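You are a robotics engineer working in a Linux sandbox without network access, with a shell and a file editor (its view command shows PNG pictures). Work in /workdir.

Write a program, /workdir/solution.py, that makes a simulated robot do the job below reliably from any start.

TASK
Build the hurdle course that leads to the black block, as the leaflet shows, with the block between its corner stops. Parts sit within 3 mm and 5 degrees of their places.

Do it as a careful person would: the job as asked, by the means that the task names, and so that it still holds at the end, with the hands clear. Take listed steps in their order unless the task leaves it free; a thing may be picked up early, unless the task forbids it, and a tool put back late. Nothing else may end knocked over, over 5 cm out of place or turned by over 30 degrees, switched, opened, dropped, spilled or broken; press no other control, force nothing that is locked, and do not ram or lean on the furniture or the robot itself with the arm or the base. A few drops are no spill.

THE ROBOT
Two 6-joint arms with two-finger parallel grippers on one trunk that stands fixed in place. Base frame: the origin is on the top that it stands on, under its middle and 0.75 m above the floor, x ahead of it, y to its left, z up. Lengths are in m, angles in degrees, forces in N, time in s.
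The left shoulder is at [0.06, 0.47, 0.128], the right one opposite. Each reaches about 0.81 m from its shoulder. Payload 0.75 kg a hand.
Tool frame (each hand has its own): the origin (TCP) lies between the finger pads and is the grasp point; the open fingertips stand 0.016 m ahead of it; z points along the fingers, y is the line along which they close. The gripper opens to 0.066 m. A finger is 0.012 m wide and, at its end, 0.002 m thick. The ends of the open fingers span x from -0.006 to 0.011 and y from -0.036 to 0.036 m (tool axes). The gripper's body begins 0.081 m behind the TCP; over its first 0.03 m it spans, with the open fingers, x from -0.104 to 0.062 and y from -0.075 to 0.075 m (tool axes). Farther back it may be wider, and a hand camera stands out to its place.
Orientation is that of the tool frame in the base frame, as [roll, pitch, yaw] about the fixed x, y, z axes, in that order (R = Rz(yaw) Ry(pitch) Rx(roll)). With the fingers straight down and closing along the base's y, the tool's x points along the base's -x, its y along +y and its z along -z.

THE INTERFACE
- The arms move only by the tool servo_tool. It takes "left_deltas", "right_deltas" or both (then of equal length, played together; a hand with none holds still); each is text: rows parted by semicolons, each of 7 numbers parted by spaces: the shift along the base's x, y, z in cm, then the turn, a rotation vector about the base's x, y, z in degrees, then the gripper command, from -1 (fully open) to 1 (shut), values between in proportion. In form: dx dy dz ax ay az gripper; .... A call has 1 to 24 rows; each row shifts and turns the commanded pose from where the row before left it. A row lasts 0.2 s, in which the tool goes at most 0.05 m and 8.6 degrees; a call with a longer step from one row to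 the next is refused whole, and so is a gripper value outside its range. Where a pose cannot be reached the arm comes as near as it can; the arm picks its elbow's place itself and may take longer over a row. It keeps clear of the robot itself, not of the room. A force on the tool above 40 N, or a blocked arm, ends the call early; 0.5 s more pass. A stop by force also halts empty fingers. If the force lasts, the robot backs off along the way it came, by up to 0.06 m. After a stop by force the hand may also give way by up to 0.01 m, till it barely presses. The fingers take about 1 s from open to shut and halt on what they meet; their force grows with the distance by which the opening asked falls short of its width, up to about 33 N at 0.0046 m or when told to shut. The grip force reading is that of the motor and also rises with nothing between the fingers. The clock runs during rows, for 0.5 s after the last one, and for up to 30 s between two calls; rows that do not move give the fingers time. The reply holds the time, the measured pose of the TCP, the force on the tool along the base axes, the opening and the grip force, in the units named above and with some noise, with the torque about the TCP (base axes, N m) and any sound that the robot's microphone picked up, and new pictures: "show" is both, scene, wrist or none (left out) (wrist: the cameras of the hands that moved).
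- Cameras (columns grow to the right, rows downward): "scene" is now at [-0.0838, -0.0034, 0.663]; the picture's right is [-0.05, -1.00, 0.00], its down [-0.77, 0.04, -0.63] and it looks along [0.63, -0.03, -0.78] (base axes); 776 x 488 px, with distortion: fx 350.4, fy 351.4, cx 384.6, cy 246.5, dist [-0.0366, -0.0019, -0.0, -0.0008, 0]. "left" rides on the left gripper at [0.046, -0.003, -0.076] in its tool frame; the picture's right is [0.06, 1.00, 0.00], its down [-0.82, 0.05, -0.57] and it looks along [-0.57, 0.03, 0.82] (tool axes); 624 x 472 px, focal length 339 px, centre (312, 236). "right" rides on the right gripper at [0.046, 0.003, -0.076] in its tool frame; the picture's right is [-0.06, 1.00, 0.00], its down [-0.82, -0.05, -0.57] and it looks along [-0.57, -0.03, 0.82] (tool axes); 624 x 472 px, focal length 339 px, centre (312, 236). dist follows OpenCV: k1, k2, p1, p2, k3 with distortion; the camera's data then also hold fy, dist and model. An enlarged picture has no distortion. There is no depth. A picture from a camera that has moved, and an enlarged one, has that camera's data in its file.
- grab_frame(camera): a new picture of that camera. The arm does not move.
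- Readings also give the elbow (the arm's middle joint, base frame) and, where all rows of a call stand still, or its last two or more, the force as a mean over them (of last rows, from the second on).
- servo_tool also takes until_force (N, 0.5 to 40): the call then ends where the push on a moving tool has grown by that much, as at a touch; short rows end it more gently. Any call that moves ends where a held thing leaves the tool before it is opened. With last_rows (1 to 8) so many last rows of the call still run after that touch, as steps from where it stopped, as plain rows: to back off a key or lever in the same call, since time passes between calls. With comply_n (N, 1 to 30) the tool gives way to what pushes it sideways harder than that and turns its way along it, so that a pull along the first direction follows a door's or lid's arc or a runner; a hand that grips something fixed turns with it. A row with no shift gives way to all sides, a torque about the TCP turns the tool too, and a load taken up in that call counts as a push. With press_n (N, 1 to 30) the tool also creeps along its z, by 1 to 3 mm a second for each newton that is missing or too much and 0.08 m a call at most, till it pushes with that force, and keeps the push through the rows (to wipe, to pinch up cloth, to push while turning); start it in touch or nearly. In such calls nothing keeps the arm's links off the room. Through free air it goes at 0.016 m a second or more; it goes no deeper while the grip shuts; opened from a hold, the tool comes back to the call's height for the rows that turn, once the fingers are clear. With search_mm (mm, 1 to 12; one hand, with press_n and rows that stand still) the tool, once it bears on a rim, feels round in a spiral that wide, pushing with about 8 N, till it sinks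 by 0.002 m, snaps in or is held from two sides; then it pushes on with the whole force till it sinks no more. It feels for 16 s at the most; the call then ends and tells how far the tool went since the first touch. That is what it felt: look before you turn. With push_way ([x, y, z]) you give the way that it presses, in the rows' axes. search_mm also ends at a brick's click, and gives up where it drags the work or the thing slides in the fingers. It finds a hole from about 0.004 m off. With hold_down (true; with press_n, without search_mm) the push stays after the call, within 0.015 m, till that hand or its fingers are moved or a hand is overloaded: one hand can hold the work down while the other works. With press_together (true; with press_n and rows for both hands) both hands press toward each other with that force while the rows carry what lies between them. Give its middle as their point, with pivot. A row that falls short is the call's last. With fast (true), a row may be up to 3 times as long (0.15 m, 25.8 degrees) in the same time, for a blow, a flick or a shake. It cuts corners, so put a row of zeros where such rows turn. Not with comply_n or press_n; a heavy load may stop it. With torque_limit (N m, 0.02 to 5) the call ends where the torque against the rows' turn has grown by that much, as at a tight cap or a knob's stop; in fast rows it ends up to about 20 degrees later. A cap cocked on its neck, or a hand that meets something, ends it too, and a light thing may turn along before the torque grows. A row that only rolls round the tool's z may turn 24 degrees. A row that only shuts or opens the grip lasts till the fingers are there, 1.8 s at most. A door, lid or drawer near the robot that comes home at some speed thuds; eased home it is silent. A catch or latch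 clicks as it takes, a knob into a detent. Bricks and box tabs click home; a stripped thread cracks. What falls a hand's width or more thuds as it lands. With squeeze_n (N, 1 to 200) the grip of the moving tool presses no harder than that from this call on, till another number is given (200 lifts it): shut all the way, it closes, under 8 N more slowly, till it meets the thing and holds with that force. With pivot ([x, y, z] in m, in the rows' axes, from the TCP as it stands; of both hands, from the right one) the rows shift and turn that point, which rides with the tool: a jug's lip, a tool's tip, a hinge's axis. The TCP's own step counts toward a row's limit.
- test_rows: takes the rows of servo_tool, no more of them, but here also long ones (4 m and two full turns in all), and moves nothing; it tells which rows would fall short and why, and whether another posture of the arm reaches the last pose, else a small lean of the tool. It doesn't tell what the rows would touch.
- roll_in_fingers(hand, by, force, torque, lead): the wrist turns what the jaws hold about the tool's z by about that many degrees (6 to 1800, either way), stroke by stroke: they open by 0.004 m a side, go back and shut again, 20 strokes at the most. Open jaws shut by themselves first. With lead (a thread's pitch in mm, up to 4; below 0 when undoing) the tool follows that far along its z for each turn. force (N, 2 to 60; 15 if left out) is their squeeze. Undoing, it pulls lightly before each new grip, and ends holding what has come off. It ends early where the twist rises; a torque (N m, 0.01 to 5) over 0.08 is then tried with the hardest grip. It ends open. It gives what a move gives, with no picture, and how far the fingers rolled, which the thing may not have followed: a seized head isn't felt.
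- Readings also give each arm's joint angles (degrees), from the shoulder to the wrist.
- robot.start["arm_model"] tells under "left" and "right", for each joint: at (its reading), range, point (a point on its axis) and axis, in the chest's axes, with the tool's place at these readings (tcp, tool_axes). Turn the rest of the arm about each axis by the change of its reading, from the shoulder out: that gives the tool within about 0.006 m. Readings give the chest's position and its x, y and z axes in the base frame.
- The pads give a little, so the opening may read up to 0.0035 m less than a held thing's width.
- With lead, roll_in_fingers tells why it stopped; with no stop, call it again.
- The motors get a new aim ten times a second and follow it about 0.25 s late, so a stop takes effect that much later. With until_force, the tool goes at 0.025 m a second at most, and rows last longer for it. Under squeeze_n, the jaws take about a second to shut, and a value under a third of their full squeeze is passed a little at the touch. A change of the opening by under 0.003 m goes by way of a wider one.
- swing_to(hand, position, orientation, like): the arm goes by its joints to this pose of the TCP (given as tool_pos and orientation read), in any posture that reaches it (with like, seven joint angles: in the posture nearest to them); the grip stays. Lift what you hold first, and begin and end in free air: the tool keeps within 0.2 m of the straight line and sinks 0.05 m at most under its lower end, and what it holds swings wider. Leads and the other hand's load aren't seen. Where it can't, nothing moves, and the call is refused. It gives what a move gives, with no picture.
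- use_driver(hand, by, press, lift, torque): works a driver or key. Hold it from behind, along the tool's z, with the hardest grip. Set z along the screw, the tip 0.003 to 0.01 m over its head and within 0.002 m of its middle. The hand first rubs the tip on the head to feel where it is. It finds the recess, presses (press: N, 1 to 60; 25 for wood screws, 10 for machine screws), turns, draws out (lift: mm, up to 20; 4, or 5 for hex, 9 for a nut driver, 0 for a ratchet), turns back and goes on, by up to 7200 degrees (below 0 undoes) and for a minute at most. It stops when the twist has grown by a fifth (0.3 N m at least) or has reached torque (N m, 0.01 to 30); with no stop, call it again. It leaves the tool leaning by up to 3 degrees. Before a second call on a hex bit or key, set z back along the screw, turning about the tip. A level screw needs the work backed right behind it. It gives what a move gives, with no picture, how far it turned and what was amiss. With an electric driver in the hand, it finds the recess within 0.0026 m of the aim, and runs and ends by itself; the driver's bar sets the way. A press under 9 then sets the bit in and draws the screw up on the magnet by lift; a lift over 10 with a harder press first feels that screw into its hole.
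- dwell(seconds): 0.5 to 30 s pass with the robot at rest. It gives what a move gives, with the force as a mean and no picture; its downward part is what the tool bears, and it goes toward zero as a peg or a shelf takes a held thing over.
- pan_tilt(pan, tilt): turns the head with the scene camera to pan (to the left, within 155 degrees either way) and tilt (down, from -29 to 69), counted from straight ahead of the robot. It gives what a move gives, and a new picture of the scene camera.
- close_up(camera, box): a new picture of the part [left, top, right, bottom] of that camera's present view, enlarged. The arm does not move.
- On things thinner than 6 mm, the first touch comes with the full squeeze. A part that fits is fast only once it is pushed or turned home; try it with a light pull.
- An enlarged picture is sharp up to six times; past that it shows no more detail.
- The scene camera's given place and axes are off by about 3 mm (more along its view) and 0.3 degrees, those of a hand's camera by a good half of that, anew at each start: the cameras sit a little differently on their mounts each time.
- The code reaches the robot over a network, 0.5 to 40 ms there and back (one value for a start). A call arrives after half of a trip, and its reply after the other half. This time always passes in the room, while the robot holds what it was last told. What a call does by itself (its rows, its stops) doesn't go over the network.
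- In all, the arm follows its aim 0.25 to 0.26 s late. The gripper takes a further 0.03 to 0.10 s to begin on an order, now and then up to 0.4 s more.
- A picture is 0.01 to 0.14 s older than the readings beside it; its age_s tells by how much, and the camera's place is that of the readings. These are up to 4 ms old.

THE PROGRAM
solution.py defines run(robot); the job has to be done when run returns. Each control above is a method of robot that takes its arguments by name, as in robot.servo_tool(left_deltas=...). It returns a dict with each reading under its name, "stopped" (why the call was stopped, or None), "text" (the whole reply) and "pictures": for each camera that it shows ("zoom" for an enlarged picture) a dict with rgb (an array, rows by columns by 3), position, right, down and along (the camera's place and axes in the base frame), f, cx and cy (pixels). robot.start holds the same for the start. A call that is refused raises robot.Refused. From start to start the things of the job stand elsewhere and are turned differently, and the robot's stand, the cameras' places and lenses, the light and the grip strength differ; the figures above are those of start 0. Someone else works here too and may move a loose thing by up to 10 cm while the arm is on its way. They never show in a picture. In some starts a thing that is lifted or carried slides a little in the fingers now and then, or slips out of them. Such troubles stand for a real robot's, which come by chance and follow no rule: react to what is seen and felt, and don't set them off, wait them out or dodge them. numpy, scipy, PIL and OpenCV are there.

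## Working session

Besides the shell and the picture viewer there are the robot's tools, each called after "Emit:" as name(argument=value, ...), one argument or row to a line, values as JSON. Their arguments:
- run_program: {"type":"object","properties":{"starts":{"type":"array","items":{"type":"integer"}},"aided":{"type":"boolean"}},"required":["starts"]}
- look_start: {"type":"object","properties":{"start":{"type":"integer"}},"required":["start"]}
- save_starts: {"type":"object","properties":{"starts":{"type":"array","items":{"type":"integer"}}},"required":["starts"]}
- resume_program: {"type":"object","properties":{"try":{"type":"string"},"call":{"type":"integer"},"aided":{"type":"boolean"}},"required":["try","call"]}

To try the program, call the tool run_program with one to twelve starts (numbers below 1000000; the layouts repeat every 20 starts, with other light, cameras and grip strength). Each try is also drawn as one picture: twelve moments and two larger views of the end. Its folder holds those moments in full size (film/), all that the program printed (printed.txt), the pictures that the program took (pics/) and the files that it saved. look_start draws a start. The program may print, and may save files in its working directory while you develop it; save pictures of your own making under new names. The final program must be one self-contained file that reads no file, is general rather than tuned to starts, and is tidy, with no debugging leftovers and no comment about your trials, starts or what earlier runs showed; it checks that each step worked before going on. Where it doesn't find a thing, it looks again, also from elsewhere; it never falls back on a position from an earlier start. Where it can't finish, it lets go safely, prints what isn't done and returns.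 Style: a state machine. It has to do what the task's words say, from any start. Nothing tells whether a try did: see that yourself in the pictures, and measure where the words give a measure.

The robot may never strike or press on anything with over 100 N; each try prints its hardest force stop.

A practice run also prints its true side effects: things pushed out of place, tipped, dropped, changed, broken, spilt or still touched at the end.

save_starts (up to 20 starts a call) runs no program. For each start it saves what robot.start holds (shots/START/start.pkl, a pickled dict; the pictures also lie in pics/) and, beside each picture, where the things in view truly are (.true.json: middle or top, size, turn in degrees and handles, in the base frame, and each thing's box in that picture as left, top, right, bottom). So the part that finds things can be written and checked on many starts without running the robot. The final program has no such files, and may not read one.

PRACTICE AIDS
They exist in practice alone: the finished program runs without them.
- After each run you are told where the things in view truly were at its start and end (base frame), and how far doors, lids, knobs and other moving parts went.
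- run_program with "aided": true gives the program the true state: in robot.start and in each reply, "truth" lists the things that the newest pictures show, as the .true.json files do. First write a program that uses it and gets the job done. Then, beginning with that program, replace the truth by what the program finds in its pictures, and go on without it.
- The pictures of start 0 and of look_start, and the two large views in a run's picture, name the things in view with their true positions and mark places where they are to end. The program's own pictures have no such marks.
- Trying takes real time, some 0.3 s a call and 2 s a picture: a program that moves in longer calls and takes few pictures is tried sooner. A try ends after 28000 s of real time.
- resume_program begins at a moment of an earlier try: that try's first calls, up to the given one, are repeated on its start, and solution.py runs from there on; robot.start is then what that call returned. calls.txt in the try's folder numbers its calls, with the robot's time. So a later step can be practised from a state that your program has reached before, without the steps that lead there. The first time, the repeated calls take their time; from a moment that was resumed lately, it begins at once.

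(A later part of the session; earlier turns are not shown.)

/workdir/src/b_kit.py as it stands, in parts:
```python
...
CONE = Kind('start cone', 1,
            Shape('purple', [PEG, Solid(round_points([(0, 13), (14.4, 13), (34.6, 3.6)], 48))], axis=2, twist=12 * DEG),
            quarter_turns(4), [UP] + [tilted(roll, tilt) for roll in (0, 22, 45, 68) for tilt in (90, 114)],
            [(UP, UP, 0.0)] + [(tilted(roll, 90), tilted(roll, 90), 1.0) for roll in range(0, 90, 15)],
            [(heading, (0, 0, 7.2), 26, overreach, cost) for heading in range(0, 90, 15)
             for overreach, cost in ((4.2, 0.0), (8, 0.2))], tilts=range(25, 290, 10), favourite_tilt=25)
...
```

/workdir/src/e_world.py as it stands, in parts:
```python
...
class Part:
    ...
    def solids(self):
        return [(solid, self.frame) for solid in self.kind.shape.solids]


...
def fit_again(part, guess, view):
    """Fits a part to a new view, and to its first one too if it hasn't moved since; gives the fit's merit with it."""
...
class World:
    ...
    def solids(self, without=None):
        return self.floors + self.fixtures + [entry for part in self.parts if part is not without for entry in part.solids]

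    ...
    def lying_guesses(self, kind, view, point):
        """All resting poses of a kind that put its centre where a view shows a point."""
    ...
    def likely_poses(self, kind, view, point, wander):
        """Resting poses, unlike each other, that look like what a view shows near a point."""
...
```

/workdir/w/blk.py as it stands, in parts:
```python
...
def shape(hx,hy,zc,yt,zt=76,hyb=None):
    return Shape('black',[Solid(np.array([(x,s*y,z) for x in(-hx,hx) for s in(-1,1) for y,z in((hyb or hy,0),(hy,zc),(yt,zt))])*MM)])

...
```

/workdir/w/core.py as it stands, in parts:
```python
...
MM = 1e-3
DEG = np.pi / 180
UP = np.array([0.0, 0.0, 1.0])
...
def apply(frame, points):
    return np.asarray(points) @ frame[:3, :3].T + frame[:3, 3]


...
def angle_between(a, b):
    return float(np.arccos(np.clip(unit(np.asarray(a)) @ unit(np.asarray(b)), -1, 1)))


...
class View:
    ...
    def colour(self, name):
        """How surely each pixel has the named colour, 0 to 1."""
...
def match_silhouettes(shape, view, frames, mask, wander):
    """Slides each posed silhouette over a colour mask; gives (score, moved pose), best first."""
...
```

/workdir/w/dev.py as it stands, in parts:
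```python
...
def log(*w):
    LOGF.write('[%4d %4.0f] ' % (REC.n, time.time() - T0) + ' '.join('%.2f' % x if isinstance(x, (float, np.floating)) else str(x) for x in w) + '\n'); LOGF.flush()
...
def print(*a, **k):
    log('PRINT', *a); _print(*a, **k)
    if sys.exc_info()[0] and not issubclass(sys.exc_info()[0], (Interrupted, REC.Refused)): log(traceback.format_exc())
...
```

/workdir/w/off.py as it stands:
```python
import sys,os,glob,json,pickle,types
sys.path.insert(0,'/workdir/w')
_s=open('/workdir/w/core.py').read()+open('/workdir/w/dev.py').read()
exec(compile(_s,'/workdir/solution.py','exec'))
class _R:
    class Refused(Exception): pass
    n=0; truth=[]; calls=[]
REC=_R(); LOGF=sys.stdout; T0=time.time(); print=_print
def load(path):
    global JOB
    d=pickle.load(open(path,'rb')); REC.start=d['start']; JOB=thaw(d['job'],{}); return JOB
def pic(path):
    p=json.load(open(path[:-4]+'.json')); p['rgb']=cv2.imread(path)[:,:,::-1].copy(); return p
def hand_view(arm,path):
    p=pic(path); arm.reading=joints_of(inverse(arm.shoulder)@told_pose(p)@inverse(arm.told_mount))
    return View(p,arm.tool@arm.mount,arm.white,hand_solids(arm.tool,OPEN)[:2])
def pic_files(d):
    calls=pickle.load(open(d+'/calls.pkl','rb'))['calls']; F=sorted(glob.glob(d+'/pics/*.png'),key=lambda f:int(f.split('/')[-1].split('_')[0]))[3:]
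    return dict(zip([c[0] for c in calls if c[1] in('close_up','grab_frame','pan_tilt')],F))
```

```bash
cd /workdir && python w/sum.py 015 | sed -E 's/ chk ([01]\.[0-9]+) \[[0-9]+\] rot\[[^]]*\]/ \1/g'
```

```text
## 015_start61
124 corner stop r c0.3 w28 l0: -> corner stop 1 lean 1 P 0.97 mm[-0.2 0.1 -0.1]
160 corner stop r c0.3 w28 l0: -> corner stop 4 lean 2 P 0.99 mm[-0.2 0.2 0. ]
191 corner stop r c0.4 w28 l1: -> corner stop 3 lean 3 P 1.00 mm[0.3 0.2 0.2]
220 corner stop r c7.6 w38 l21: -> spot [ 265. -143.   31.] lean 19
246 corner stop r c1.5 w38 l30: -> corner stop 2 lean 10 P !!274 PRINT The corner stop 2 does not sit right. 0.90 mm[-0.2 4.8 3.5]
280 corner stop r c1.7 w28 l18: -> corner stop 2 lean 11 P 0.99 mm[-0.5 -0.2 -0.3]
312 block r c1.7 w51 l20: !!319 PRINT The fingers did not get hold of the block.
332 block r c2.3 w51 l30: !!345 STOPPED stopped in row 10 (right hand): the held thing left the tool; the commanded pose is now the measured o !!345 PRINT Carry was interrupted: stopped in row 10 (right hand): the held thing left the tool; the commanded pose  !!345 CARRY -> RECOVER block lean 30 !!347 RECOVER -> SURVEY
360 block r c0.9 w51 l10: -> block lean 20 P 0.99 mm[ 0.7 -0.2 -0.4]
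389 blue post l c0.1 w18 l0: -> near blue post lean 1 P 1.00 mm[-0.5 0.4 0. ]
417 blue post l c16.2 w18 l40: re -> spot [298. 433.  17.] lean 41
451 blue post l c5.1 w18 l39: -> far blue post lean 51 P !!475 PRINT The far blue post does not sit right. 0.89 mm[-0.3 1.8 2.7]
481 blue post r c0.1 w18 l9: rechoose
484 yellow post l c0.1 w18 l0: -> near yellow post lean 0 P 1.00 mm[-0.1 0.1 -0.6]
519 yellow post l c0.2 w18 l0: -> far yellow post lean 1 P 1.00 mm[ 0.1 0.1 -0.3]
555 green post l c0.2 w18 l10: -> near green post lean 9 P 1.00 mm[ 0.2 0.3 -0.3]
589 green post r c6.9 w18 l40: -> far green post lean 40 !!605 PRINT Seat was interrupted: the arm did not get there !!605 SEAT -> RECOVER !!606 RECOVER -> CARRY -> spot [145. 180.  11.] lean 31
625 green post l c0.2 w18 l10: -> far green post lean 10 P 1.00 mm[ 0. 0.4 -0.4]
659 start cone r c3.5 w26 l25: -> start cone lean 24 P 1.00 mm[-0. -0.2 0.1]
692 bar r c1.0 w12 l0: -> bar on the green posts lean 21 P 0.92 mm[-0.3 0.3 -0.6]
722 bar r c0.4 w12 l0: -> bar on the yellow posts lean 10 P 0.97 mm[ 0.3 -0.1 -0.3]
752 bar r c0.2 w12 l0: -> bar on the blue posts lean 0 P 0.97 mm[0.1 0.4 0. ]
   verify orange 0.00 [0] rot[0. 0. 0.] mm[0. 0. 0.]
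   verify orange 0.93 [92] rot[-4.8 -0.3 -1.3] mm[ 0.9 -1.2 -0.3]
   verify black 0.66 [104] rot[ 0.1 0.2 -0.1] mm[-0.6 0.1 0.1]
   verify red 0.97 [101] rot[-0. -0.1 -0. ] mm[-1.8 -0. 0.3] 1.00 mm[-0.2 0.2 0.2] !!804 VERIFY -> FINISH [ 806 1391] 
## 015_start62
120 corner stop r c0.3 w28 l0: -> corner stop 1 lean 1 P 0.98 mm[ 0.2 -0. -0.1]
154 corner stop r c0.3 w28 l0: -> corner stop 4 lean 1 P 0.99 mm[ 0.1 0.4 -0.3]
185 corner stop r c0.4 w28 l2: -> corner stop 3 lean 2 P 0.98 mm[ 0.5 -0. -0.1]
216 corner stop r c2.6 w38 l20: -> corner stop 2 lean 25 P !!244 PRINT The corner stop 2 does not sit right. 0.98 mm[1. 0.5 0.3]
250 corner stop r c1.3 w28 l5: rechoose
253 block l c2.3 w51 l30: -> block lean 29 P 0.99 mm[-1.6 0.4 -0.2]
283 blue post l c0.1 w18 l0: -> near blue post lean 1 P 0.97 mm[-0.8 -0.4 0.4]
312 blue post l c0.2 w18 l10: -> far blue post lean 10 P 1.00 mm[-0.6 0. 0.3]
342 yellow post l c0.1 w18 l0: -> near yellow post lean 1 P 1.00 mm[-0.6 0.1 -0. ]
373 yellow post l c0.2 w18 l0: -> far yellow post lean 1 P 1.00 mm[-0.4 0.5 0.2]
402 green post l c0.2 w18 l10: -> near green post lean 10 P 1.00 mm[-0.6 0. 0. ]
430 green post l c0.2 w18 l10: -> far green post lean 9 P 1.00 mm[-0.4 0.3 0.4]
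461 start cone r c18.4 w26 l37: -> spot [ 345. -268.   21.] lean 35 !!478 STOPPED stopped in row 10 (right hand): the force on the tool passed its limit at 40 N (the readings are from  !!478 PRINT Seat was interrupted: stopped in row 10 (right hand): the force on the tool passed its limit at 40 N (th !!478 SEAT -> RECOVER !!479 RECOVER -> CARRY -> spot [140. 100.  11.] lean 30
499 start cone l c3.4 w26 l25: -> start cone lean 24 P 1.00 mm[-0.2 0.6 0.2]
530 bar r c3.3 w12 l0: -> bar on the green posts lean 40 P P 0.96 mm[ 0.8 0.2 -0.6]
571 bar r c3.6 w12 l20: re re re re rechoose
581 bar r c4.3 w12 l14: -> bar on the yellow posts lean 30 P 0.89 mm[ 1.4 0.1 -0.1]
611 bar r c5.3 w12 l0: -> spot [155.  75.   6.] lean 0
638 bar l c1.0 w12 l0: -> bar on the blue posts lean 1 P 0.95 mm[-0.8 -0.2 0.5]
   verify black 0.70 [107] rot[-0.1 -0.2 -0.2] mm[-1.9 0.6 0.1]
   verify yellow 0.65 [54] rot[ 2.5 -0.3 -0.2] mm[-0.3 1.9 0. ]
   verify purple 0.98 [65] rot[-0.8 1.1 -5.9] mm[-0.7 -0.1 0.1]
   verify red 0.93 [96] rot[-0. -0.1 0.3] mm[-1.7 0. 0.2] !!683 VERIFY -> FINISH [ 683 1242] 
## 015_start63
125 corner stop r c0.3 w28 l1: -> corner stop 1 lean 1 x P 0.97 mm[ 0.1 0.2 -0.4]
167 corner stop r c0.3 w28 l1: -> corner stop 4 lean 1 P 0.98 mm[ 0.4 0.4 -0.4]
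199 corner stop r c2.6 w38 l33: -> corner stop 2 lean 9 P 0.99 mm[-0.5 -0.1 -0.7]
231 corner stop r c4.6 w28 l40: -> corner stop 3 lean 1 x P 0.99 mm[-0.3 -0.3 -0.3]
272 block r c2.0 w51 l20: -> block lean 20 P 0.94 mm[ 0.4 1.2 -0.6]
301 blue post l c0.1 w18 l0: -> far blue post lean 1 P 1.00 mm[-0.3 0.5 -0.4]
329 blue post l c0.1 w18 l0: -> near blue post lean 1 P 1.00 mm[ 0. -0.1 0. ]
362 yellow post l c0.1 w18 l0: -> near yellow post lean 0 P 1.00 mm[ 0.3 0.1 -0.4]
395 yellow post l c0.2 w18 l0: -> far yellow post lean 1 P 1.00 mm[ 0.4 0.3 -0.6]
425 green post l c0.2 w18 l10: -> near green post lean 10 P 1.00 mm[ 0.3 0.5 -0.2]
455 green post l c0.2 w18 l0: -> far green post lean 2 x P 1.00 mm[-0.4 0.2 -0.3]
499 start cone r c8.3 w26 l25: -> spot [ 140. -175.   11.] lean 23
528 start cone l c3.4 w26 l25: -> start cone lean 24 P 1.00 mm[-0.2 0.2 -0.3]
561 bar r c2.1 w12 l0: -> bar on the green posts lean 30 P 0.97 mm[ 0.1 0.6 -0.9]
597 bar r c1.0 w12 l3: -> bar on the yellow posts lean 20 P 0.91 mm[ 0.6 0.5 -0.7]
629 bar r c1.9 w12 l0: -> bar on the blue posts lean 10 P 0.97 mm[ 0.8 0.5 -0.4] !!676 VERIFY -> FINISH [ 676 1057] 
## 015_start65
114 corner stop r c0.3 w28 l0: -> corner stop 1 lean 0 P 0.97 mm[ 0. 0.5 -0.3]
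144 corner stop r c0.3 w28 l2: -> corner stop 4 lean 2 x x x P 0.99 mm[ 0.1 -0.1 -0.2]
203 corner stop r c0.4 w28 l0: -> corner stop 3 lean 1 P 1.00 mm[ 0. 0.1 -0.3]
232 corner stop r c0.4 w28 l8: -> corner stop 2 lean 1 P 0.99 mm[-0.3 0.1 -0.1]
261 block l c1.8 w51 l20: -> block lean 20 P 0.99 mm[-0.3 0.7 0. ]
292 blue post l c0.1 w18 l0: -> far blue post lean 1 P 1.00 mm[-0.3 -0.3 -0.4]
324 blue post l c0.1 w18 l0: -> near blue post lean 0 P 1.00 mm[ 0.1 -0.2 0.3]
353 yellow post l c0.1 w18 l0: -> near yellow post lean 1 P 1.00 mm[-0.3 -0.1 -0.7]
383 yellow post l c0.2 w18 l0: -> far yellow post lean 1 P 1.00 mm[-0. 0.4 -0.8]
415 green post l c0.2 w18 l10: -> near green post lean 10 P 1.00 mm[ 0.1 0.5 -0.3]
450 green post l c0.2 w18 l10: -> far green post lean 8 P 1.00 mm[-0. 0.5 -0.2]
479 start cone r c8.3 w26 l25: -> spot [  90. -150.   11.] lean 24
509 start cone l c3.4 w26 l25: -> start cone lean 24 P 1.00 mm[-0.2 0.5 -0.4]
544 bar r c2.1 w12 l0: (remeasure@547 [0.0]) !!547 PRINT The bar is not where it was.
558 bar r c2.1 w12 l4: -> bar on the green posts lean 31 P 0.95 mm[ 0.2 -0.1 0.1]
588 bar r c1.3 w12 l10: -> bar on the yellow posts lean 15 P 0.99 mm[-0.2 0. -0. ]
619 bar r c0.5 w12 l10: -> bar on the blue posts lean 10 P 0.99 mm[-0.6 -0.2 -0.3]
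   verify black 0.69 [101] rot[-0.1 -0.4 -0.1] mm[-0.6 1.1 0.1]
   verify red 0.96 [98] rot[ 0. 0. -0.] mm[-1.7 -0. 0.2] !!664 VERIFY -> FINISH [ 664 1012] 
```

```bash
cd /workdir && show(){ awk -v a=$2 -v b=$3 '{n=substr($0,2,4)+0} n>=a && n<=b' runs/$1/log.txt | grep -v -E "EXAMINE ->|SURVEY ->" | cut -c1-210; echo; }; show 015_start61 246 360; show 015_start61 451 484; show 015_start61 589 606
```

```text
[ 246  384] == done 3 known 15
[ 246  384] CHOOSE -> INSPECT corner stop right cost 1.5 w38 open 54 lean 30 at [ 288. -137.   37.]
[ 249  389]   remeasure corner stop True [1.] [98] merits [2.95] rot[-0.  -0.5  0.2] mm[-0.8  0.1 -0.2] truth e=[-1.6  0.  -0.2] tilt 39/40 yaw -37.3/-37.0
[ 249  389] INSPECT -> GRASP corner stop right cost 1.5 w38 open 54 lean 29 at [ 287. -137.   37.]
[ 254  394] GRASP -> CARRY 
[ 256  395]   held [0.87 0.94] [90 79] rot[-0.7 -0.3  0.6] mm[ 0.3 -0.8  0.1] w 38.20 truth e=[-1.8  0.5 -0.2] tilt 39/39 yaw -38.5/-38.0
[ 257  399] CARRY -> SEAT corner stop 2 lean 10
[ 259  400]   held [0.85 1.  ] [88 34] rot[-0.2  0.   0.1] mm[ 0.   0.  -0.1] w 38.20 truth e=[-0.7  0.7  0. ] tilt 0/0 yaw 89.4/90.0
[ 260  401]   sight 58 0.91 rot[ 0.1  0.2 -0.1] mm[ 0.6 -0.7 -0.5]
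[ 269  411]   push True [ 2.1 1.2 23.7] [-1.3 0.6 17.7] [ 1.1 0.8 15. ] [ 0.7 -0.5 12.3] [-1. -0.3 13.5] [ 0.5 -0.7 14.4] *[-1.7 5.5 5.2] *[-2.4 7.  2.5] *[-2.2 7.1 2.5]
[ 269  411] SEAT -> RELEASE 
[ 273  414]   sight 101 0.87 rot[ 0.1  0.5 -0. ] mm[ 1.4 -0.9 -0.8]
[ 273  414]   learn right 101 0.87 before rot[ 0.1  0.5 -0. ] mm[ 1.4 -0.9 -0.8] after rot[ 0.   0.4 -0. ] mm[ 0.9 -0.5 -0.5]
[ 274  415] PRINT The corner stop 2 does not sit right.
[ 274  415]   check corner stop 2 0.90 [94] rot[-18.2 -15.7  -7. ] mm[-0.2  4.8  3.5]
[ 274  415] RELEASE -> SURVEY 
[ 280  422] == done 3 known 15
[ 280  422] CHOOSE -> INSPECT corner stop right cost 1.7 w28 open 35 lean 18 at [ 325. -128.   41.]
[ 283  426]   remeasure corner stop True [0.93] [102] merits [2.79] rot[-4.7 -3.7  0. ] mm[ 0.3 -0.4  0.2] truth e=[-0.2 -0.3 -0. ] tilt 30/30 yaw 78.6/79.0
[ 283  426] INSPECT -> GRASP corner stop right cost 2.5 w28 open 44 lean 24 at [ 323. -126.   43.]
[ 291  432] GRASP -> CARRY 
[ 293  434]   held [0.72 0.  ] [80  0] rot[-0.2  0.8 -0.5] mm[-1.1 -0.7 -0.1] w 27.00 truth e=[-0.3 -0.7 -0.1] tilt 31/31 yaw 78.0/78.0
[ 294  435] CARRY -> SEAT corner stop 2 lean 11
[ 296  437]   held [0.79 1.  ] [88 47] rot[ 0.1 -0.   0.3] mm[ 0.1  0.  -0.1] w 27.00 truth e=[-0.7  0.1 -1.2] tilt 0/0 yaw 89.1/89.0
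[ 297  437]   sight 51 0.91 rot[ 0.1 -0.   0. ] mm[0.1 0.1 0.1]
[ 301  441]   push True [ 0.3 0.7 22.4] [ 1.  1.2 19.6] [ 0.5 0.1 14.5] *[-0.6 1.4 0.1]
[ 301  441] SEAT -> RELEASE 
[ 305  444]   sight 147 0.84 rot[ 0.1 -0.1  0. ] mm[ 0.2 -0.1 -0.4]
[ 305  444]   learn right 147 0.84 before rot[ 0.1 -0.1  0. ] mm[ 0.2 -0.1 -0.4] after rot[ 0.1 -0.1  0. ] mm[ 0.1 -0.1 -0.3]
[ 306  444]   check corner stop 2 0.99 [91] rot[0.  0.1 0.1] mm[-0.5 -0.2 -0.3]
[ 306  444] RELEASE -> SURVEY 
[ 312  451] == done 4 known 15
[ 312  451] CHOOSE -> INSPECT block right cost 1.7 w51 open 66 lean 20 at [442.  -4.  55.]
[ 315  457]   remeasure block True [1.   0.83] [ 81 105] merits [2.65] rot[-0.2  0.1 -0.2] mm[ 0.7 -2.4  1.8] truth e=[ 0.8 -0.3 -0.5] tilt 0/0 yaw -3.3/-93.0
[ 315  457] INSPECT -> GRASP block right cost 1.7 w51 open 66 lean 20 at [442.  -6.  56.]
[ 319  461] PRINT The fingers did not get hold of the block.
[ 323  467] GRASP -> SURVEY 
[ 332  480]   remeasure block True [1.   0.86] [122 108] merits [2.83 2.83 2.83] rot[ 0.2 -0.1 -0.3] mm[ 0.  -0.  -2.6] truth e=[-0.   0.  -2.3] tilt 0/0 yaw -3.3/-93.0
[ 332  480] == done 4 known 15
[ 332  481] CHOOSE -> INSPECT block right cost 2.3 w51 open 66 lean 30 at [447.  -6.  57.]
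[ 337  489]   remeasure block True [0.97 0.84] [ 70 107] merits [2.44] rot[-0.5 -0.2 -0.1] mm[-1.5 -0.4  1.9] truth e=[-1.5 -0.4 -0.4] tilt 0/0 yaw -3.4/-93.0
[ 337  489] INSPECT -> GRASP block right cost 2.3 w51 open 66 lean 30 at [445.  -7.  59.]
[ 342  494] GRASP -> CARRY 
[ 344  495]   held [0.79 0.73] [42 24] rot[-0.1 -0.4 -0.1] mm[-1.  -0.7  0.7] w 50.60 truth e=[ 0.2 -0.5 -0.3] tilt 1/2 yaw -3.5/-93.0
[ 345  496] STOPPED stopped in row 10 (right hand): the held thing left the tool; the commanded pose is now the measured one
[ 345  496] PRINT Carry was interrupted: stopped in row 10 (right hand): the held thing left the tool; the commanded pose is now the measured one
[ 345  496] CARRY -> RECOVER block lean 30
[ 347  498] RECOVER -> SURVEY 
[ 360  517]   remeasure block True [0.97 1.  ] [106 100] merits [2.84 2.59 2.58] rot[ 0.4 -0.1  0.1] mm[ 15.9  -0.1 -18.6] truth e=[-0.7  0.4 -0.6] tilt 0/0 yaw -2.1/-92.0
[ 360  517] == done 4 known 15
[ 360  517] CHOOSE -> INSPECT block right cost 0.9 w51 open 66 lean 10 at [414. -16.  57.]

[ 451  714] == done 6 known 15
[ 451  714] CHOOSE -> INSPECT blue post left cost 5.1 w18 open 34 lean 39 at [277. 412.  23.]
[ 453  718]   remeasure blue post True [1.] [78] merits [2.76 2.43] rot[0.5 1.  0.1] mm[-0.2  0.2 -0.3] truth e=[ 1.4  0.4 -0. ] tilt 89/90 yaw 134.8/45.0
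[ 453  718] INSPECT -> GRASP blue post left cost 5.1 w18 open 34 lean 39 at [277. 412.  23.]
[ 458  727] GRASP -> CARRY 
[ 460  729]   held [0.87 0.98] [72 79] rot[ 0.5  1.5 -0.2] mm[ 0.9  0.2 -0.5] w 17.40 truth e=[ 1.2 -0.   1.3] tilt 91/90 yaw 134.6/-73.0
[ 462  739] CARRY -> SEAT far blue post lean 51
[ 464  741]   held [0.94 1.  ] [78 83] rot[-0.2 -1.  -0.2] mm[-0.3  0.   0.4] w 17.40 truth e=[-0.3  0.4 -0.3] tilt 1/1 yaw -0.4/-91.0
[ 465  742]   sight 0 0.00 rot[0. 0. 0.] mm[0. 0. 0.]
[ 470  751]   push True [ 0.8 3. 22.7] [-0.9 -2.4 20.7] [-1.5 2.3 12.4] [-0.4 -0.3 12.5] *[-0.5 -0.  0.4]
[ 470  751] SEAT -> RELEASE 
[ 474  759]   sight 20 0.91 rot[-0.   0.5  0.2] mm[-0.1  0.6 -0. ]
[ 474  759]   learn left 20 0.91 before rot[-0.   0.5  0.2] mm[-0.1  0.6 -0. ] after rot[-0.   0.3  0.2] mm[-0.   0.6  0. ]
[ 475  760] PRINT The far blue post does not sit right.
[ 475  760]   check far blue post 0.89 [72] rot[-1.3 -0.3  0.6] mm[-0.3  1.8  2.7]
[ 475  760] RELEASE -> SURVEY 
[ 481  771] == done 6 known 15
[ 481  771] CHOOSE -> INSPECT blue post right cost 0.1 w18 open 34 lean 9 at [339. -19.  85.]
[ 484  779]   remeasure blue post True [1.] [71] merits [2.89 2.68] rot[ 1.4  0.2 -0.8] mm[ 0.  -1.4 -2.6] truth e=[-0.3  0.4 -0.2] tilt 0/0 yaw -0.4/-90.0
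[ 484  779] INSPECT -> CHOOSE blue post right cost 0.1 w18 open 34 lean 9 at [339. -19.  85.]
[ 484  779] == done 7 known 15
[ 484  780] CHOOSE -> INSPECT yellow post left cost 0.1 w18 open 34 lean 0 at [327. 341.  65.]

[ 589  960] == done 10 known 15
[ 589  960] CHOOSE -> INSPECT green post right cost 6.9 w18 open 34 lean 40 at [444. -96.  43.]
[ 592  967]   remeasure green post True [1.   0.99] [125 108] merits [2.92 2.6 ] rot[ 0.   0.1 -0.1] mm[ 0.6 -0.2 -1.1] truth e=[ 0.1  0.3 -1. ] tilt 0/0 yaw 63.5/-26.0
[ 592  967] INSPECT -> GRASP green post right cost 6.9 w18 open 34 lean 40 at [445. -96.  42.]
[ 597  975] GRASP -> CARRY 
[ 599  977]   held [0.82 1.  ] [93 52] rot[ 0.5 -0.2 -1.4] mm[-0.8 -0.7 -0.6] w 17.00 truth e=[-0.2  0.5 -0.4] tilt 1/1 yaw 63.8/-27.0
[ 601  985] CARRY -> SEAT far green post lean 40
[ 603  987]   held [0.79 0.  ] [87  0] rot[-0.3 -9.8 -0. ] mm[ 2.7 -0.1  4.9] w 17.00 truth e=[ 1.2 -0.1 -4.5] tilt 10/2 yaw -0.2/-91.0
[ 604  988]   sight 15 1.00 rot[ 0. -0.  0.] mm[-0.   0.2  0.3]
[ 605  990] PRINT Seat was interrupted: the arm did not get there
[ 605  990] SEAT -> RECOVER 
[ 606  991] RECOVER -> CARRY 
```

```bash
cd /workdir && show(){ awk -v a=$2 -v b=$3 '{n=substr($0,2,4)+0} n>=a && n<=b' runs/$1/log.txt | grep -v -E "EXAMINE ->|SURVEY ->" | cut -c1-210; echo; }; show 015_start62 226 253; show 015_start62 461 499;  show 015_start62 571 583
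```

```text
[ 228  337] GRASP -> CARRY 
[ 230  338]   held [0.96 0.91] [100  20] rot[ 0.2 -5.6  0.9] mm[-1.5  0.4  0.1] w 38.20 truth e=[1.9 0.2 0.8] tilt 45/39 yaw 122.6/126.0
[ 231  341] CARRY -> SEAT corner stop 2 lean 25
[ 233  342]   held [0.95 0.91] [97 84] rot[-0.8  6.5  0. ] mm[ 1.3  0.1 -0. ] w 38.20 truth e=[-0.3  0.5  0. ] tilt 6/6 yaw 89.5/90.0
[ 234  343]   sight 0 0.00 rot[0. 0. 0.] mm[0. 0. 0.]
[ 239  347]   push True [-1.5 -1.6 22.2] [-0. -0.4 18.3] [ 0. -1.3 13.2] [ 0.1 0.5 14. ] *[ 0.7 -0.1 0.6]
[ 239  347] SEAT -> RELEASE 
[ 243  349]   sight 0 0.00 rot[0. 0. 0.] mm[0. 0. 0.]
[ 244  350] PRINT The corner stop 2 does not sit right.
[ 244  350]   check corner stop 2 0.98 [102] rot[ 0.6 -4.6  0.5] mm[1.  0.5 0.3]
[ 244  350] RELEASE -> SURVEY 
[ 250  357] == done 3 known 15
[ 250  357] CHOOSE -> INSPECT corner stop right cost 1.3 w28 open 44 lean 5 at [382. -85.  37.]
[ 253  360]   remeasure corner stop True [0.91] [83] merits [2.72] rot[-0.2  0.3 -0.8] mm[-0.1 -0.1 -0.7] truth e=[ 0.9  0.8 -1.2] tilt 4/0 yaw 89.7/90.0
[ 253  360] INSPECT -> CHOOSE corner stop right cost 1.3 w28 open 44 lean 5 at [382. -85.  37.]
[ 253  360] == done 4 known 15
[ 253  361] CHOOSE -> INSPECT block left cost 2.3 w51 open 66 lean 30 at [497.  48.  58.]

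[ 461  630] == done 11 known 15
[ 461  660] CHOOSE -> INSPECT start cone right cost 18.4 w26 open 42 lean 37 at [ 567. -299.   29.]
[ 464  685]   remeasure start cone True [0.64] [63] merits [2.19 2.07 2.05] rot[-140.    10.7   63.9] mm[ 7.9 -5.9  6.7] truth e=[ 6.4 -5.5 -2.9] tilt 46/0 yaw 122.1/-145.0
[ 464  686] INSPECT -> GRASP start cone right cost 17.3 w26 open 42 lean 29 at [ 573. -304.   29.]
[ 472  699] GRASP -> CARRY 
[ 474  701]   held [0.7  0.83] [61 10] rot[ -3.7 -19.3  -1.6] mm[-0.7  0.5 -1.5] w 24.50 truth e=[ 5.9 -4.5 -2.2] tilt 27/0 yaw 130.1/-145.0
[ 475  708] CARRY -> SEAT spot [ 345. -268.   21.] lean 35
[ 477  711]   held [0.92 0.99] [67 69] rot[  5.1 -27.5   4.2] mm[ 5.7  0.2 -5.4] w 24.50 truth e=[ 0.6 -0.1  1. ] tilt 63/63 yaw 72.0/173.0
[ 478  715] STOPPED stopped in row 10 (right hand): the force on the tool passed its limit at 40 N (the readings are from after the stop); the commanded pose is now the measured one
[ 478  715] PRINT Seat was interrupted: stopped in row 10 (right hand): the force on the tool passed its limit at 40 N (the readings are from after the stop); the commanded pose is now the measured one
[ 478  715] SEAT -> RECOVER 
[ 479  717] RECOVER -> CARRY 
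[ 481  719]   held [0.95 0.96] [69 68] rot[-0.   0.3 -0.2] mm[ 0. -0.  0.] w 24.50 truth e=[0.2 0.8 0.8] tilt 85/86 yaw 63.7/179.0
[ 483  781] CARRY -> SEAT spot [140. 100.  11.] lean 30
[ 485  783]   held [0.88 0.94] [64 15] rot[-0.2  0.2  0.6] mm[-0.  -0.1  0.1] w 24.50 truth e=[ 0.4 -0.1 -0.9] tilt 1/1 yaw -90.2/0.0
[ 488  788] SEAT -> RELEASE 
[ 492  793]   remeasure start cone True [1.] [80] merits [2.92] rot[ 0.1 -0.   0.2] mm[-1.8 -0.6 -0.1] truth e=[-0.  -0.  -0.3] tilt 0/0 yaw -89.8/1.0
[ 492  793] RELEASE -> SURVEY 
[ 499  808] == done 11 known 15
[ 499  808] CHOOSE -> INSPECT start cone left cost 3.4 w26 open 42 lean 25 at [139. 101.  30.]

[ 571  930] == done 13 known 15
[ 571  931] CHOOSE -> INSPECT bar right cost 3.6 w12 open 28 lean 20 at [ 531. -455.   17.]
[ 573  936]   remeasure bar True [1.   0.99] [ 62 103] merits [2.39] rot[-0.1  0.  -0.1] mm[ 0.2 -0.6 -0.6] truth e=[ 0.3 -0.1  0.5] tilt 0/0 yaw 84.1/174.0
[ 573  937] INSPECT -> INSPECT bar right cost 4.3 w12 open 19 lean 14 at [ 532. -424.   20.]
[ 575  941]   remeasure bar True [0.99 0.99] [ 69 103] merits [2.32] rot[ 0.1 -0.   0.1] mm[-0.3  0.1  0.4] truth e=[-0.   0.1  0.9] tilt 0/0 yaw 84.2/174.0
[ 575  941] INSPECT -> INSPECT bar right cost 3.6 w12 open 28 lean 20 at [ 531. -455.   17.]
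[ 577  944]   remeasure bar True [1.   0.99] [ 62 103] merits [2.39] rot[-0.1  0.  -0.1] mm[ 0.3 -0.1 -0.2] truth e=[ 0.3 -0.1  0.7] tilt 0/0 yaw 84.1/174.0
[ 577  945] INSPECT -> INSPECT bar right cost 4.3 w12 open 19 lean 14 at [ 532. -424.   20.]
[ 579  948]   remeasure bar True [0.99 0.99] [ 69 103] merits [2.32] rot[ 0.1 -0.   0.1] mm[-0.3  0.2  0.3] truth e=[-0.   0.1  1. ] tilt 0/0 yaw 84.2/174.0
[ 579  949] INSPECT -> INSPECT bar right cost 3.6 w12 open 28 lean 20 at [ 531. -455.   17.]
[ 581  952]   remeasure bar True [1.   0.99] [ 62 103] merits [2.39] rot[-0.1  0.  -0.1] mm[ 0.4 -0.1 -0.3] truth e=[0.4 0.  0.7] tilt 0/0 yaw 84.1/174.0
[ 581  952] INSPECT -> CHOOSE bar right cost 3.6 w12 open 28 lean 20 at [ 531. -455.   17.]
[ 581  952] == done 13 known 15
[ 581  954] CHOOSE -> INSPECT bar right cost 4.3 w12 open 19 lean 14 at [ 532. -418.   21.]
```

```bash
cd /workdir && grep -n "remeasure start cone" runs/015_start62/log.txt | head -3 | cut -c1-220; ls runs/015_start62/dbg | head -20 | tr '\n' ' '; python - <<'E'
import cv2,numpy as np,glob,re
n=[int(l[1:5]) for l in open('runs/015_start62/log.txt') if 'remeasure start cone' in l][0]
F=['015_start61/dbg/0599_held','015_start61/dbg/0603_held','015_start62/dbg/%04d_pre'%n,'015_start62/dbg/0464_pre','015_start62/dbg/0474_held','015_start62/dbg/0477_held']
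ims=[cv2.resize(cv2.imread('runs/'+f+'.jpg'),(900,310)) for f in F]
cv2.imwrite('w/a.png',np.vstack([np.hstack(ims[i:i+2]) for i in range(0,6,2)]))
E
```

```text
31:[  96  162]   remeasure start cone True [0.98 0.67] [96 60] merits [2.75 2.73 2.73] rot[ 91.8  49.2 -68.5] mm[-10.5   5.2  -1.1] truth e=[-1.4  0.4 -9.6] tilt 170/0 yaw -138.0/-145.0
243:[ 464  685]   remeasure start cone True [0.64] [63] merits [2.19 2.07 2.05] rot[-140.    10.7   63.9] mm[ 7.9 -5.9  6.7] truth e=[ 6.4 -5.5 -2.9] tilt 46/0 yaw 122.1/-145.0
257:[ 492  793]   remeasure start cone True [1.] [80] merits [2.92] rot[ 0.1 -0.   0.2] mm[-1.8 -0.6 -0.1] truth e=[-0.  -0.  -0.3] tilt 0/0 yaw -89.8/1.0
0082_pre.jpg 0086_pre.jpg 0087_pre.jpg 0088_pre.jpg 0092_pre.jpg 0096_pre.jpg 0097_pre.jpg 0101_pre.jpg 0107_pre.jpg 0110_pre.jpg 0114_pre.jpg 0115_pre.jpg 0116_pre.jpg 0117_pre.jpg 0120_pre.jpg 0123_pre.jpg 0131_held.jpg 0134_held.jpg 0144_chk.jpg 0154_pre.jpg 
```

View /workdir/w/a.png

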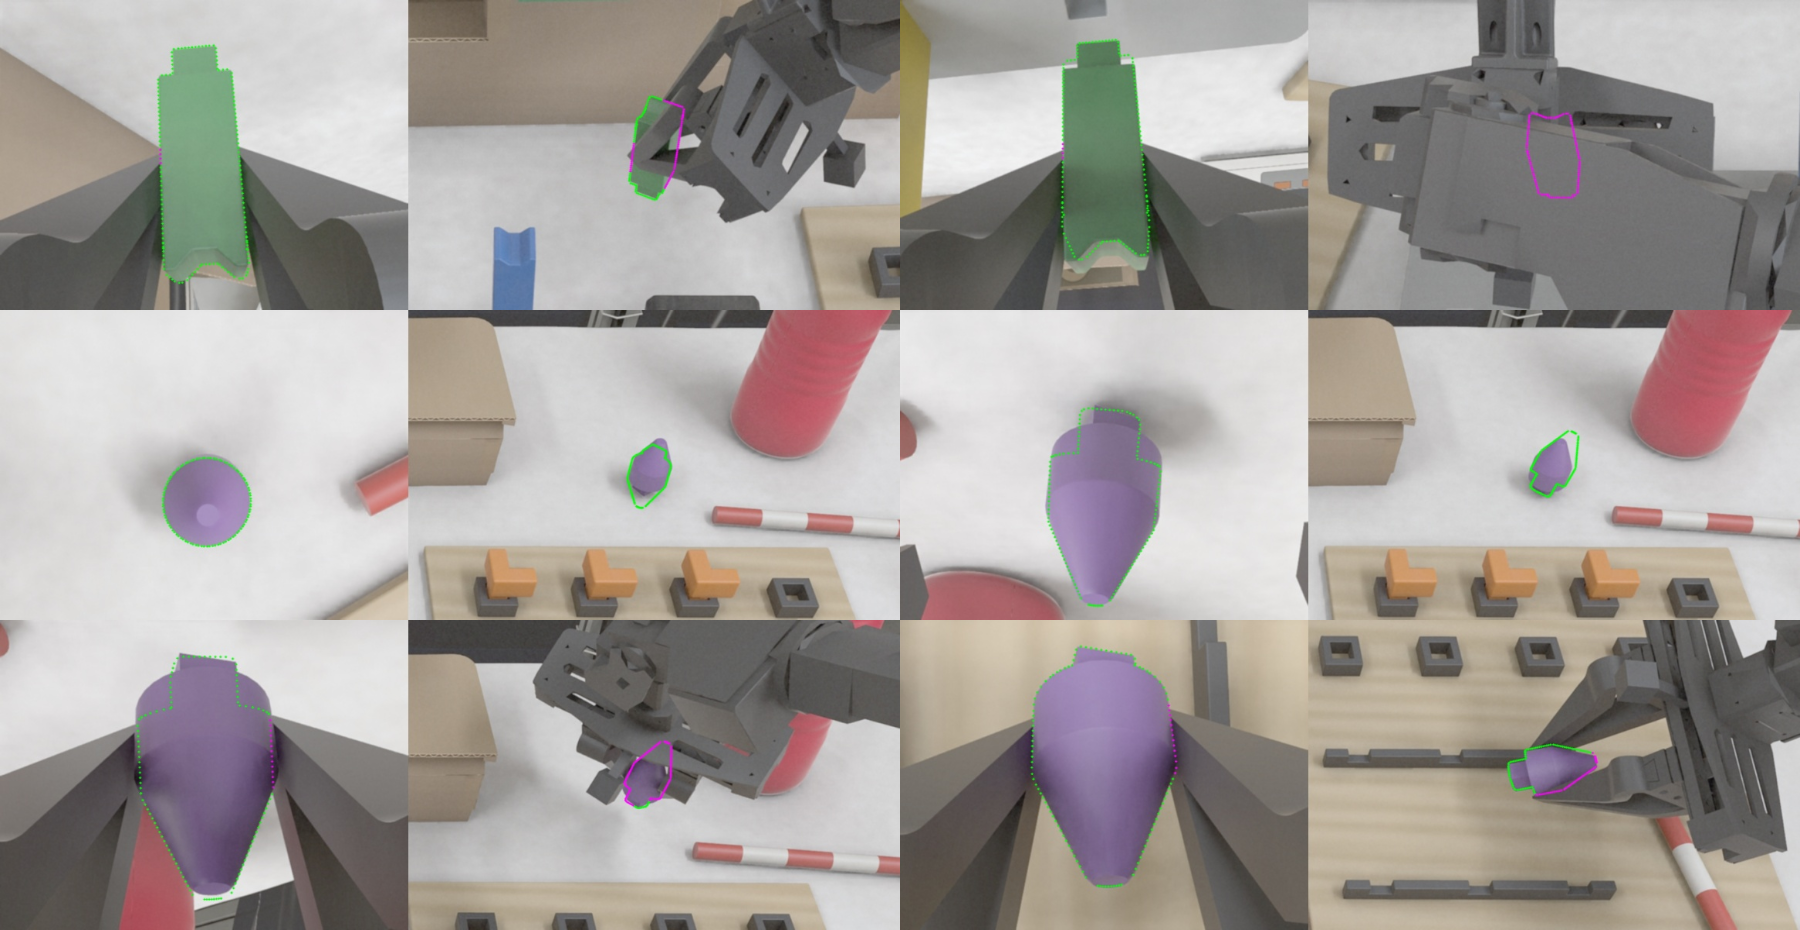

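```bash
cd /workdir/w && cat > t18.py <<'E'
from off import *
import off,re
off.log=lambda *a:None
d='/workdir/runs/015_start62'; PF=pic_files(d)
for st,n in (('0461',464),('0120',96)):
    J=load(f'{d}/st/{st}_CHOOSE.pkl'); W=J.world; p=next(p for p in W.parts if p.kind is CONE); arm=J.arms[1]
    v=hand_view(arm,PF[n]); v.screens+=W.solids(p)
    S=match_silhouettes(CONE.shape,v,W.lying_guesses(CONE,v,p.centre),v.colour('purple'),.02)
    print([(round(s,2),round(angle_between(f[:3,2],UP)/DEG)) for s,f in S[:30]])
    for g in W.likely_poses(CONE,v,p.centre,.02):
        m,f=fit_again(p,g,v); print('guess tilt %.0f'%(angle_between(g[:3,2],UP)/DEG),apply(g,CONE.shape.centre)/MM,'merit %.2f'%m,f.matches,'tilt %.0f'%(angle_between(f.frame[:3,2],UP)/DEG),apply(f.frame,CONE.shape.centre)/MM)
E
python t18.py; cd ..; python - <<'E'
import pickle,numpy as np
np.set_printoptions(precision=1,suppress=True)
D=pickle.load(open('runs/015_start61/calls.pkl','rb'))
for c in D['calls'][314:321]:
    r=c[3]; print(c[0],c[1],r.get('right_tool_pos'),r.get('right_wrist_force'),r.get('right_gripper_width'),r.get('right_joint angles'))
for m in D['moves']:
    if 314<m[0]<322: print(m[0],m[5],m[7]*57.3,m[8][:3,3]*1e3)
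E
```

```text
[(0.83, 90), (0.83, 90), (0.83, 90), (0.82, 90), (0.82, 90), (0.82, 90), (0.82, 90), (0.82, 90), (0.82, 90), (0.81, 90), (0.81, 90), (0.81, 90), (0.8, 114), (0.8, 114), (0.8, 114), (0.8, 114), (0.8, 114), (0.79, 114), (0.79, 114), (0.79, 114), (0.79, 114), (0.79, 114), (0.79, 114), (0.79, 114), (0.79, 114), (0.79, 114), (0.79, 90), (0.78, 90), (0.78, 90), (0.78, 90)]
guess tilt 90 [ 585.06 -313.39   13.  ] merit 2.02 [0.45 0.99] tilt 80 [ 579.9  -307.24   14.9 ]
guess tilt 90 [ 584.66 -314.21   12.96] merit 2.06 [0.65] tilt 47 [ 577.88 -308.14   20.06]
guess tilt 90 [ 577.77 -308.03   13.  ] merit 1.06 [0.12] tilt 97 [ 576.26 -306.28   14.04]
guess tilt 90 [ 584.62 -314.18   13.  ] merit 1.39 [0.28] tilt 72 [ 581.01 -312.74   14.41]
guess tilt 90 [ 577.82 -308.07   12.95] merit 0.94 [0.07] tilt 95 [ 577.61 -307.67   13.1 ]
guess tilt 90 [ 585.11 -313.43   12.95] merit 2.19 [0.64] tilt 46 [ 577.68 -308.06   20.12]
guess tilt 90 [ 577.82 -308.07   12.96] merit 0.91 [0.05] tilt 94 [ 576.61 -306.78   13.82]
guess tilt 90 [ 577.77 -308.03   13.  ] merit 0.86 [0.04] tilt 96 [ 578.2  -306.13   13.34]
guess tilt 114 [ 581.48 -310.77   12.85] merit 1.96 [0.53] tilt 87 [ 574.97 -306.16   18.52]
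guess tilt 114 [ 579.86 -310.65   12.83] merit 1.92 [0.43 0.85] tilt 79 [ 578.22 -306.87   16.69]
[(0.9, 0), (0.9, 0), (0.9, 0), (0.9, 0), (0.9, 0), (0.9, 0), (0.9, 0), (0.9, 0), (0.9, 0), (0.9, 0), (0.9, 0), (0.9, 0), (0.9, 0), (0.9, 0), (0.9, 0), (0.9, 0), (0.9, 0), (0.9, 0), (0.9, 0), (0.9, 0), (0.9, 0), (0.9, 0), (0.9, 0), (0.9, 0), (0.66, 114), (0.66, 114), (0.66, 114), (0.66, 114), (0.66, 114), (0.66, 114)]
guess tilt 0 [ 571.49 -302.21   22.8 ] merit 2.63 [0.82 1.  ] tilt 0 [ 571.63 -302.25   23.35]
guess tilt 0 [ 571.49 -302.21   22.8 ] merit 2.63 [0.82 1.  ] tilt 0 [ 571.63 -302.25   23.29]
guess tilt 0 [ 571.49 -302.21   22.8 ] merit 2.63 [0.82 1.  ] tilt 0 [ 571.64 -302.25   23.28]
guess tilt 114 [ 567.89 -300.91   12.83] merit 2.74 [0.99 0.63] tilt 168 [ 569.65 -301.28   14.14]
guess tilt 114 [ 567.47 -298.89   12.83] merit 2.72 [0.99 0.63] tilt 168 [ 569.71 -301.15   14.14]
guess tilt 114 [ 566.26 -300.73   12.85] merit 2.70 [0.99 0.6 ] tilt 168 [ 569.58 -301.51   14.1 ]
guess tilt 114 [ 566.06 -299.72   12.93] merit 2.72 [0.98 0.63] tilt 168 [ 569.62 -301.37   14.14]
guess tilt 114 [ 568.91 -300.7    12.85] merit 2.73 [0.99 0.63] tilt 168 [ 569.74 -301.08   14.14]
guess tilt 114 [ 566.68 -302.74   12.83] merit 2.75 [0.98 0.67] tilt 170 [ 569.81 -302.07   13.71]
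guess tilt 114 [ 567.89 -298.28   12.93] merit 2.76 [0.99 0.68] tilt 168 [ 570.06 -300.81   14.01]
315 close_up None None None None
316 servo_tool [0.423, -0.014, 0.118] [-8.6, -11.5, -0.7] 0.0659 [56.8, 44.5, 0.0, 44.0, -15.8, 83.4, -117.3]
317 servo_tool [0.4271, -0.0162, 0.1035] [-13.0, -18.8, -3.9] 0.0659 [56.3, 45.5, 0.0, 44.8, -15.7, 82.4, -117.6]
318 servo_tool [0.427, -0.014, 0.107] [5.7, 8.2, -1.5] 0.0659 [56.4, 45.5, 0.0, 44.2, -15.5, 82.5, -117.5]
319 servo_tool [0.4459, -0.0129, 0.0605] [2.6, 3.8, 4.0] 0.0659 [54.9, 49.0, 0.0, 46.5, -15.9, 75.6, -116.9]
320 servo_tool [0.4459, -0.0131, 0.0601] [1.2, 3.0, 3.9] 0.0659 [54.9, 49.1, 0.0, 46.5, -15.9, 75.6, -116.9]
321 servo_tool [0.4203, -0.0139, 0.1221] [-1.1, -1.8, -6.7] 0.0659 [57.0, 44.0, 0.0, 44.1, -15.9, 83.9, -117.3]
316 True [-0.1  0.1 -0.   0.   0.  -0.2] [420.   -4.7 117.9]
317 True [ 0.1 -0.4 -0.1 -0.  -0.2  0.2] [424.2  -7.  103.3]
318 True [ 0.1 -0.4  0.6 -0.2 -0.3  0.2] [424.1  -4.8 106.8]
319 False [-0.1  0.1  0.5  0.   0.1 -0.1] [442.9  -3.9  60.5]
321 False [-0.  -0.2 -0.8  0.1  0.4 -0.1] [417.3  -4.5 122. ]
```

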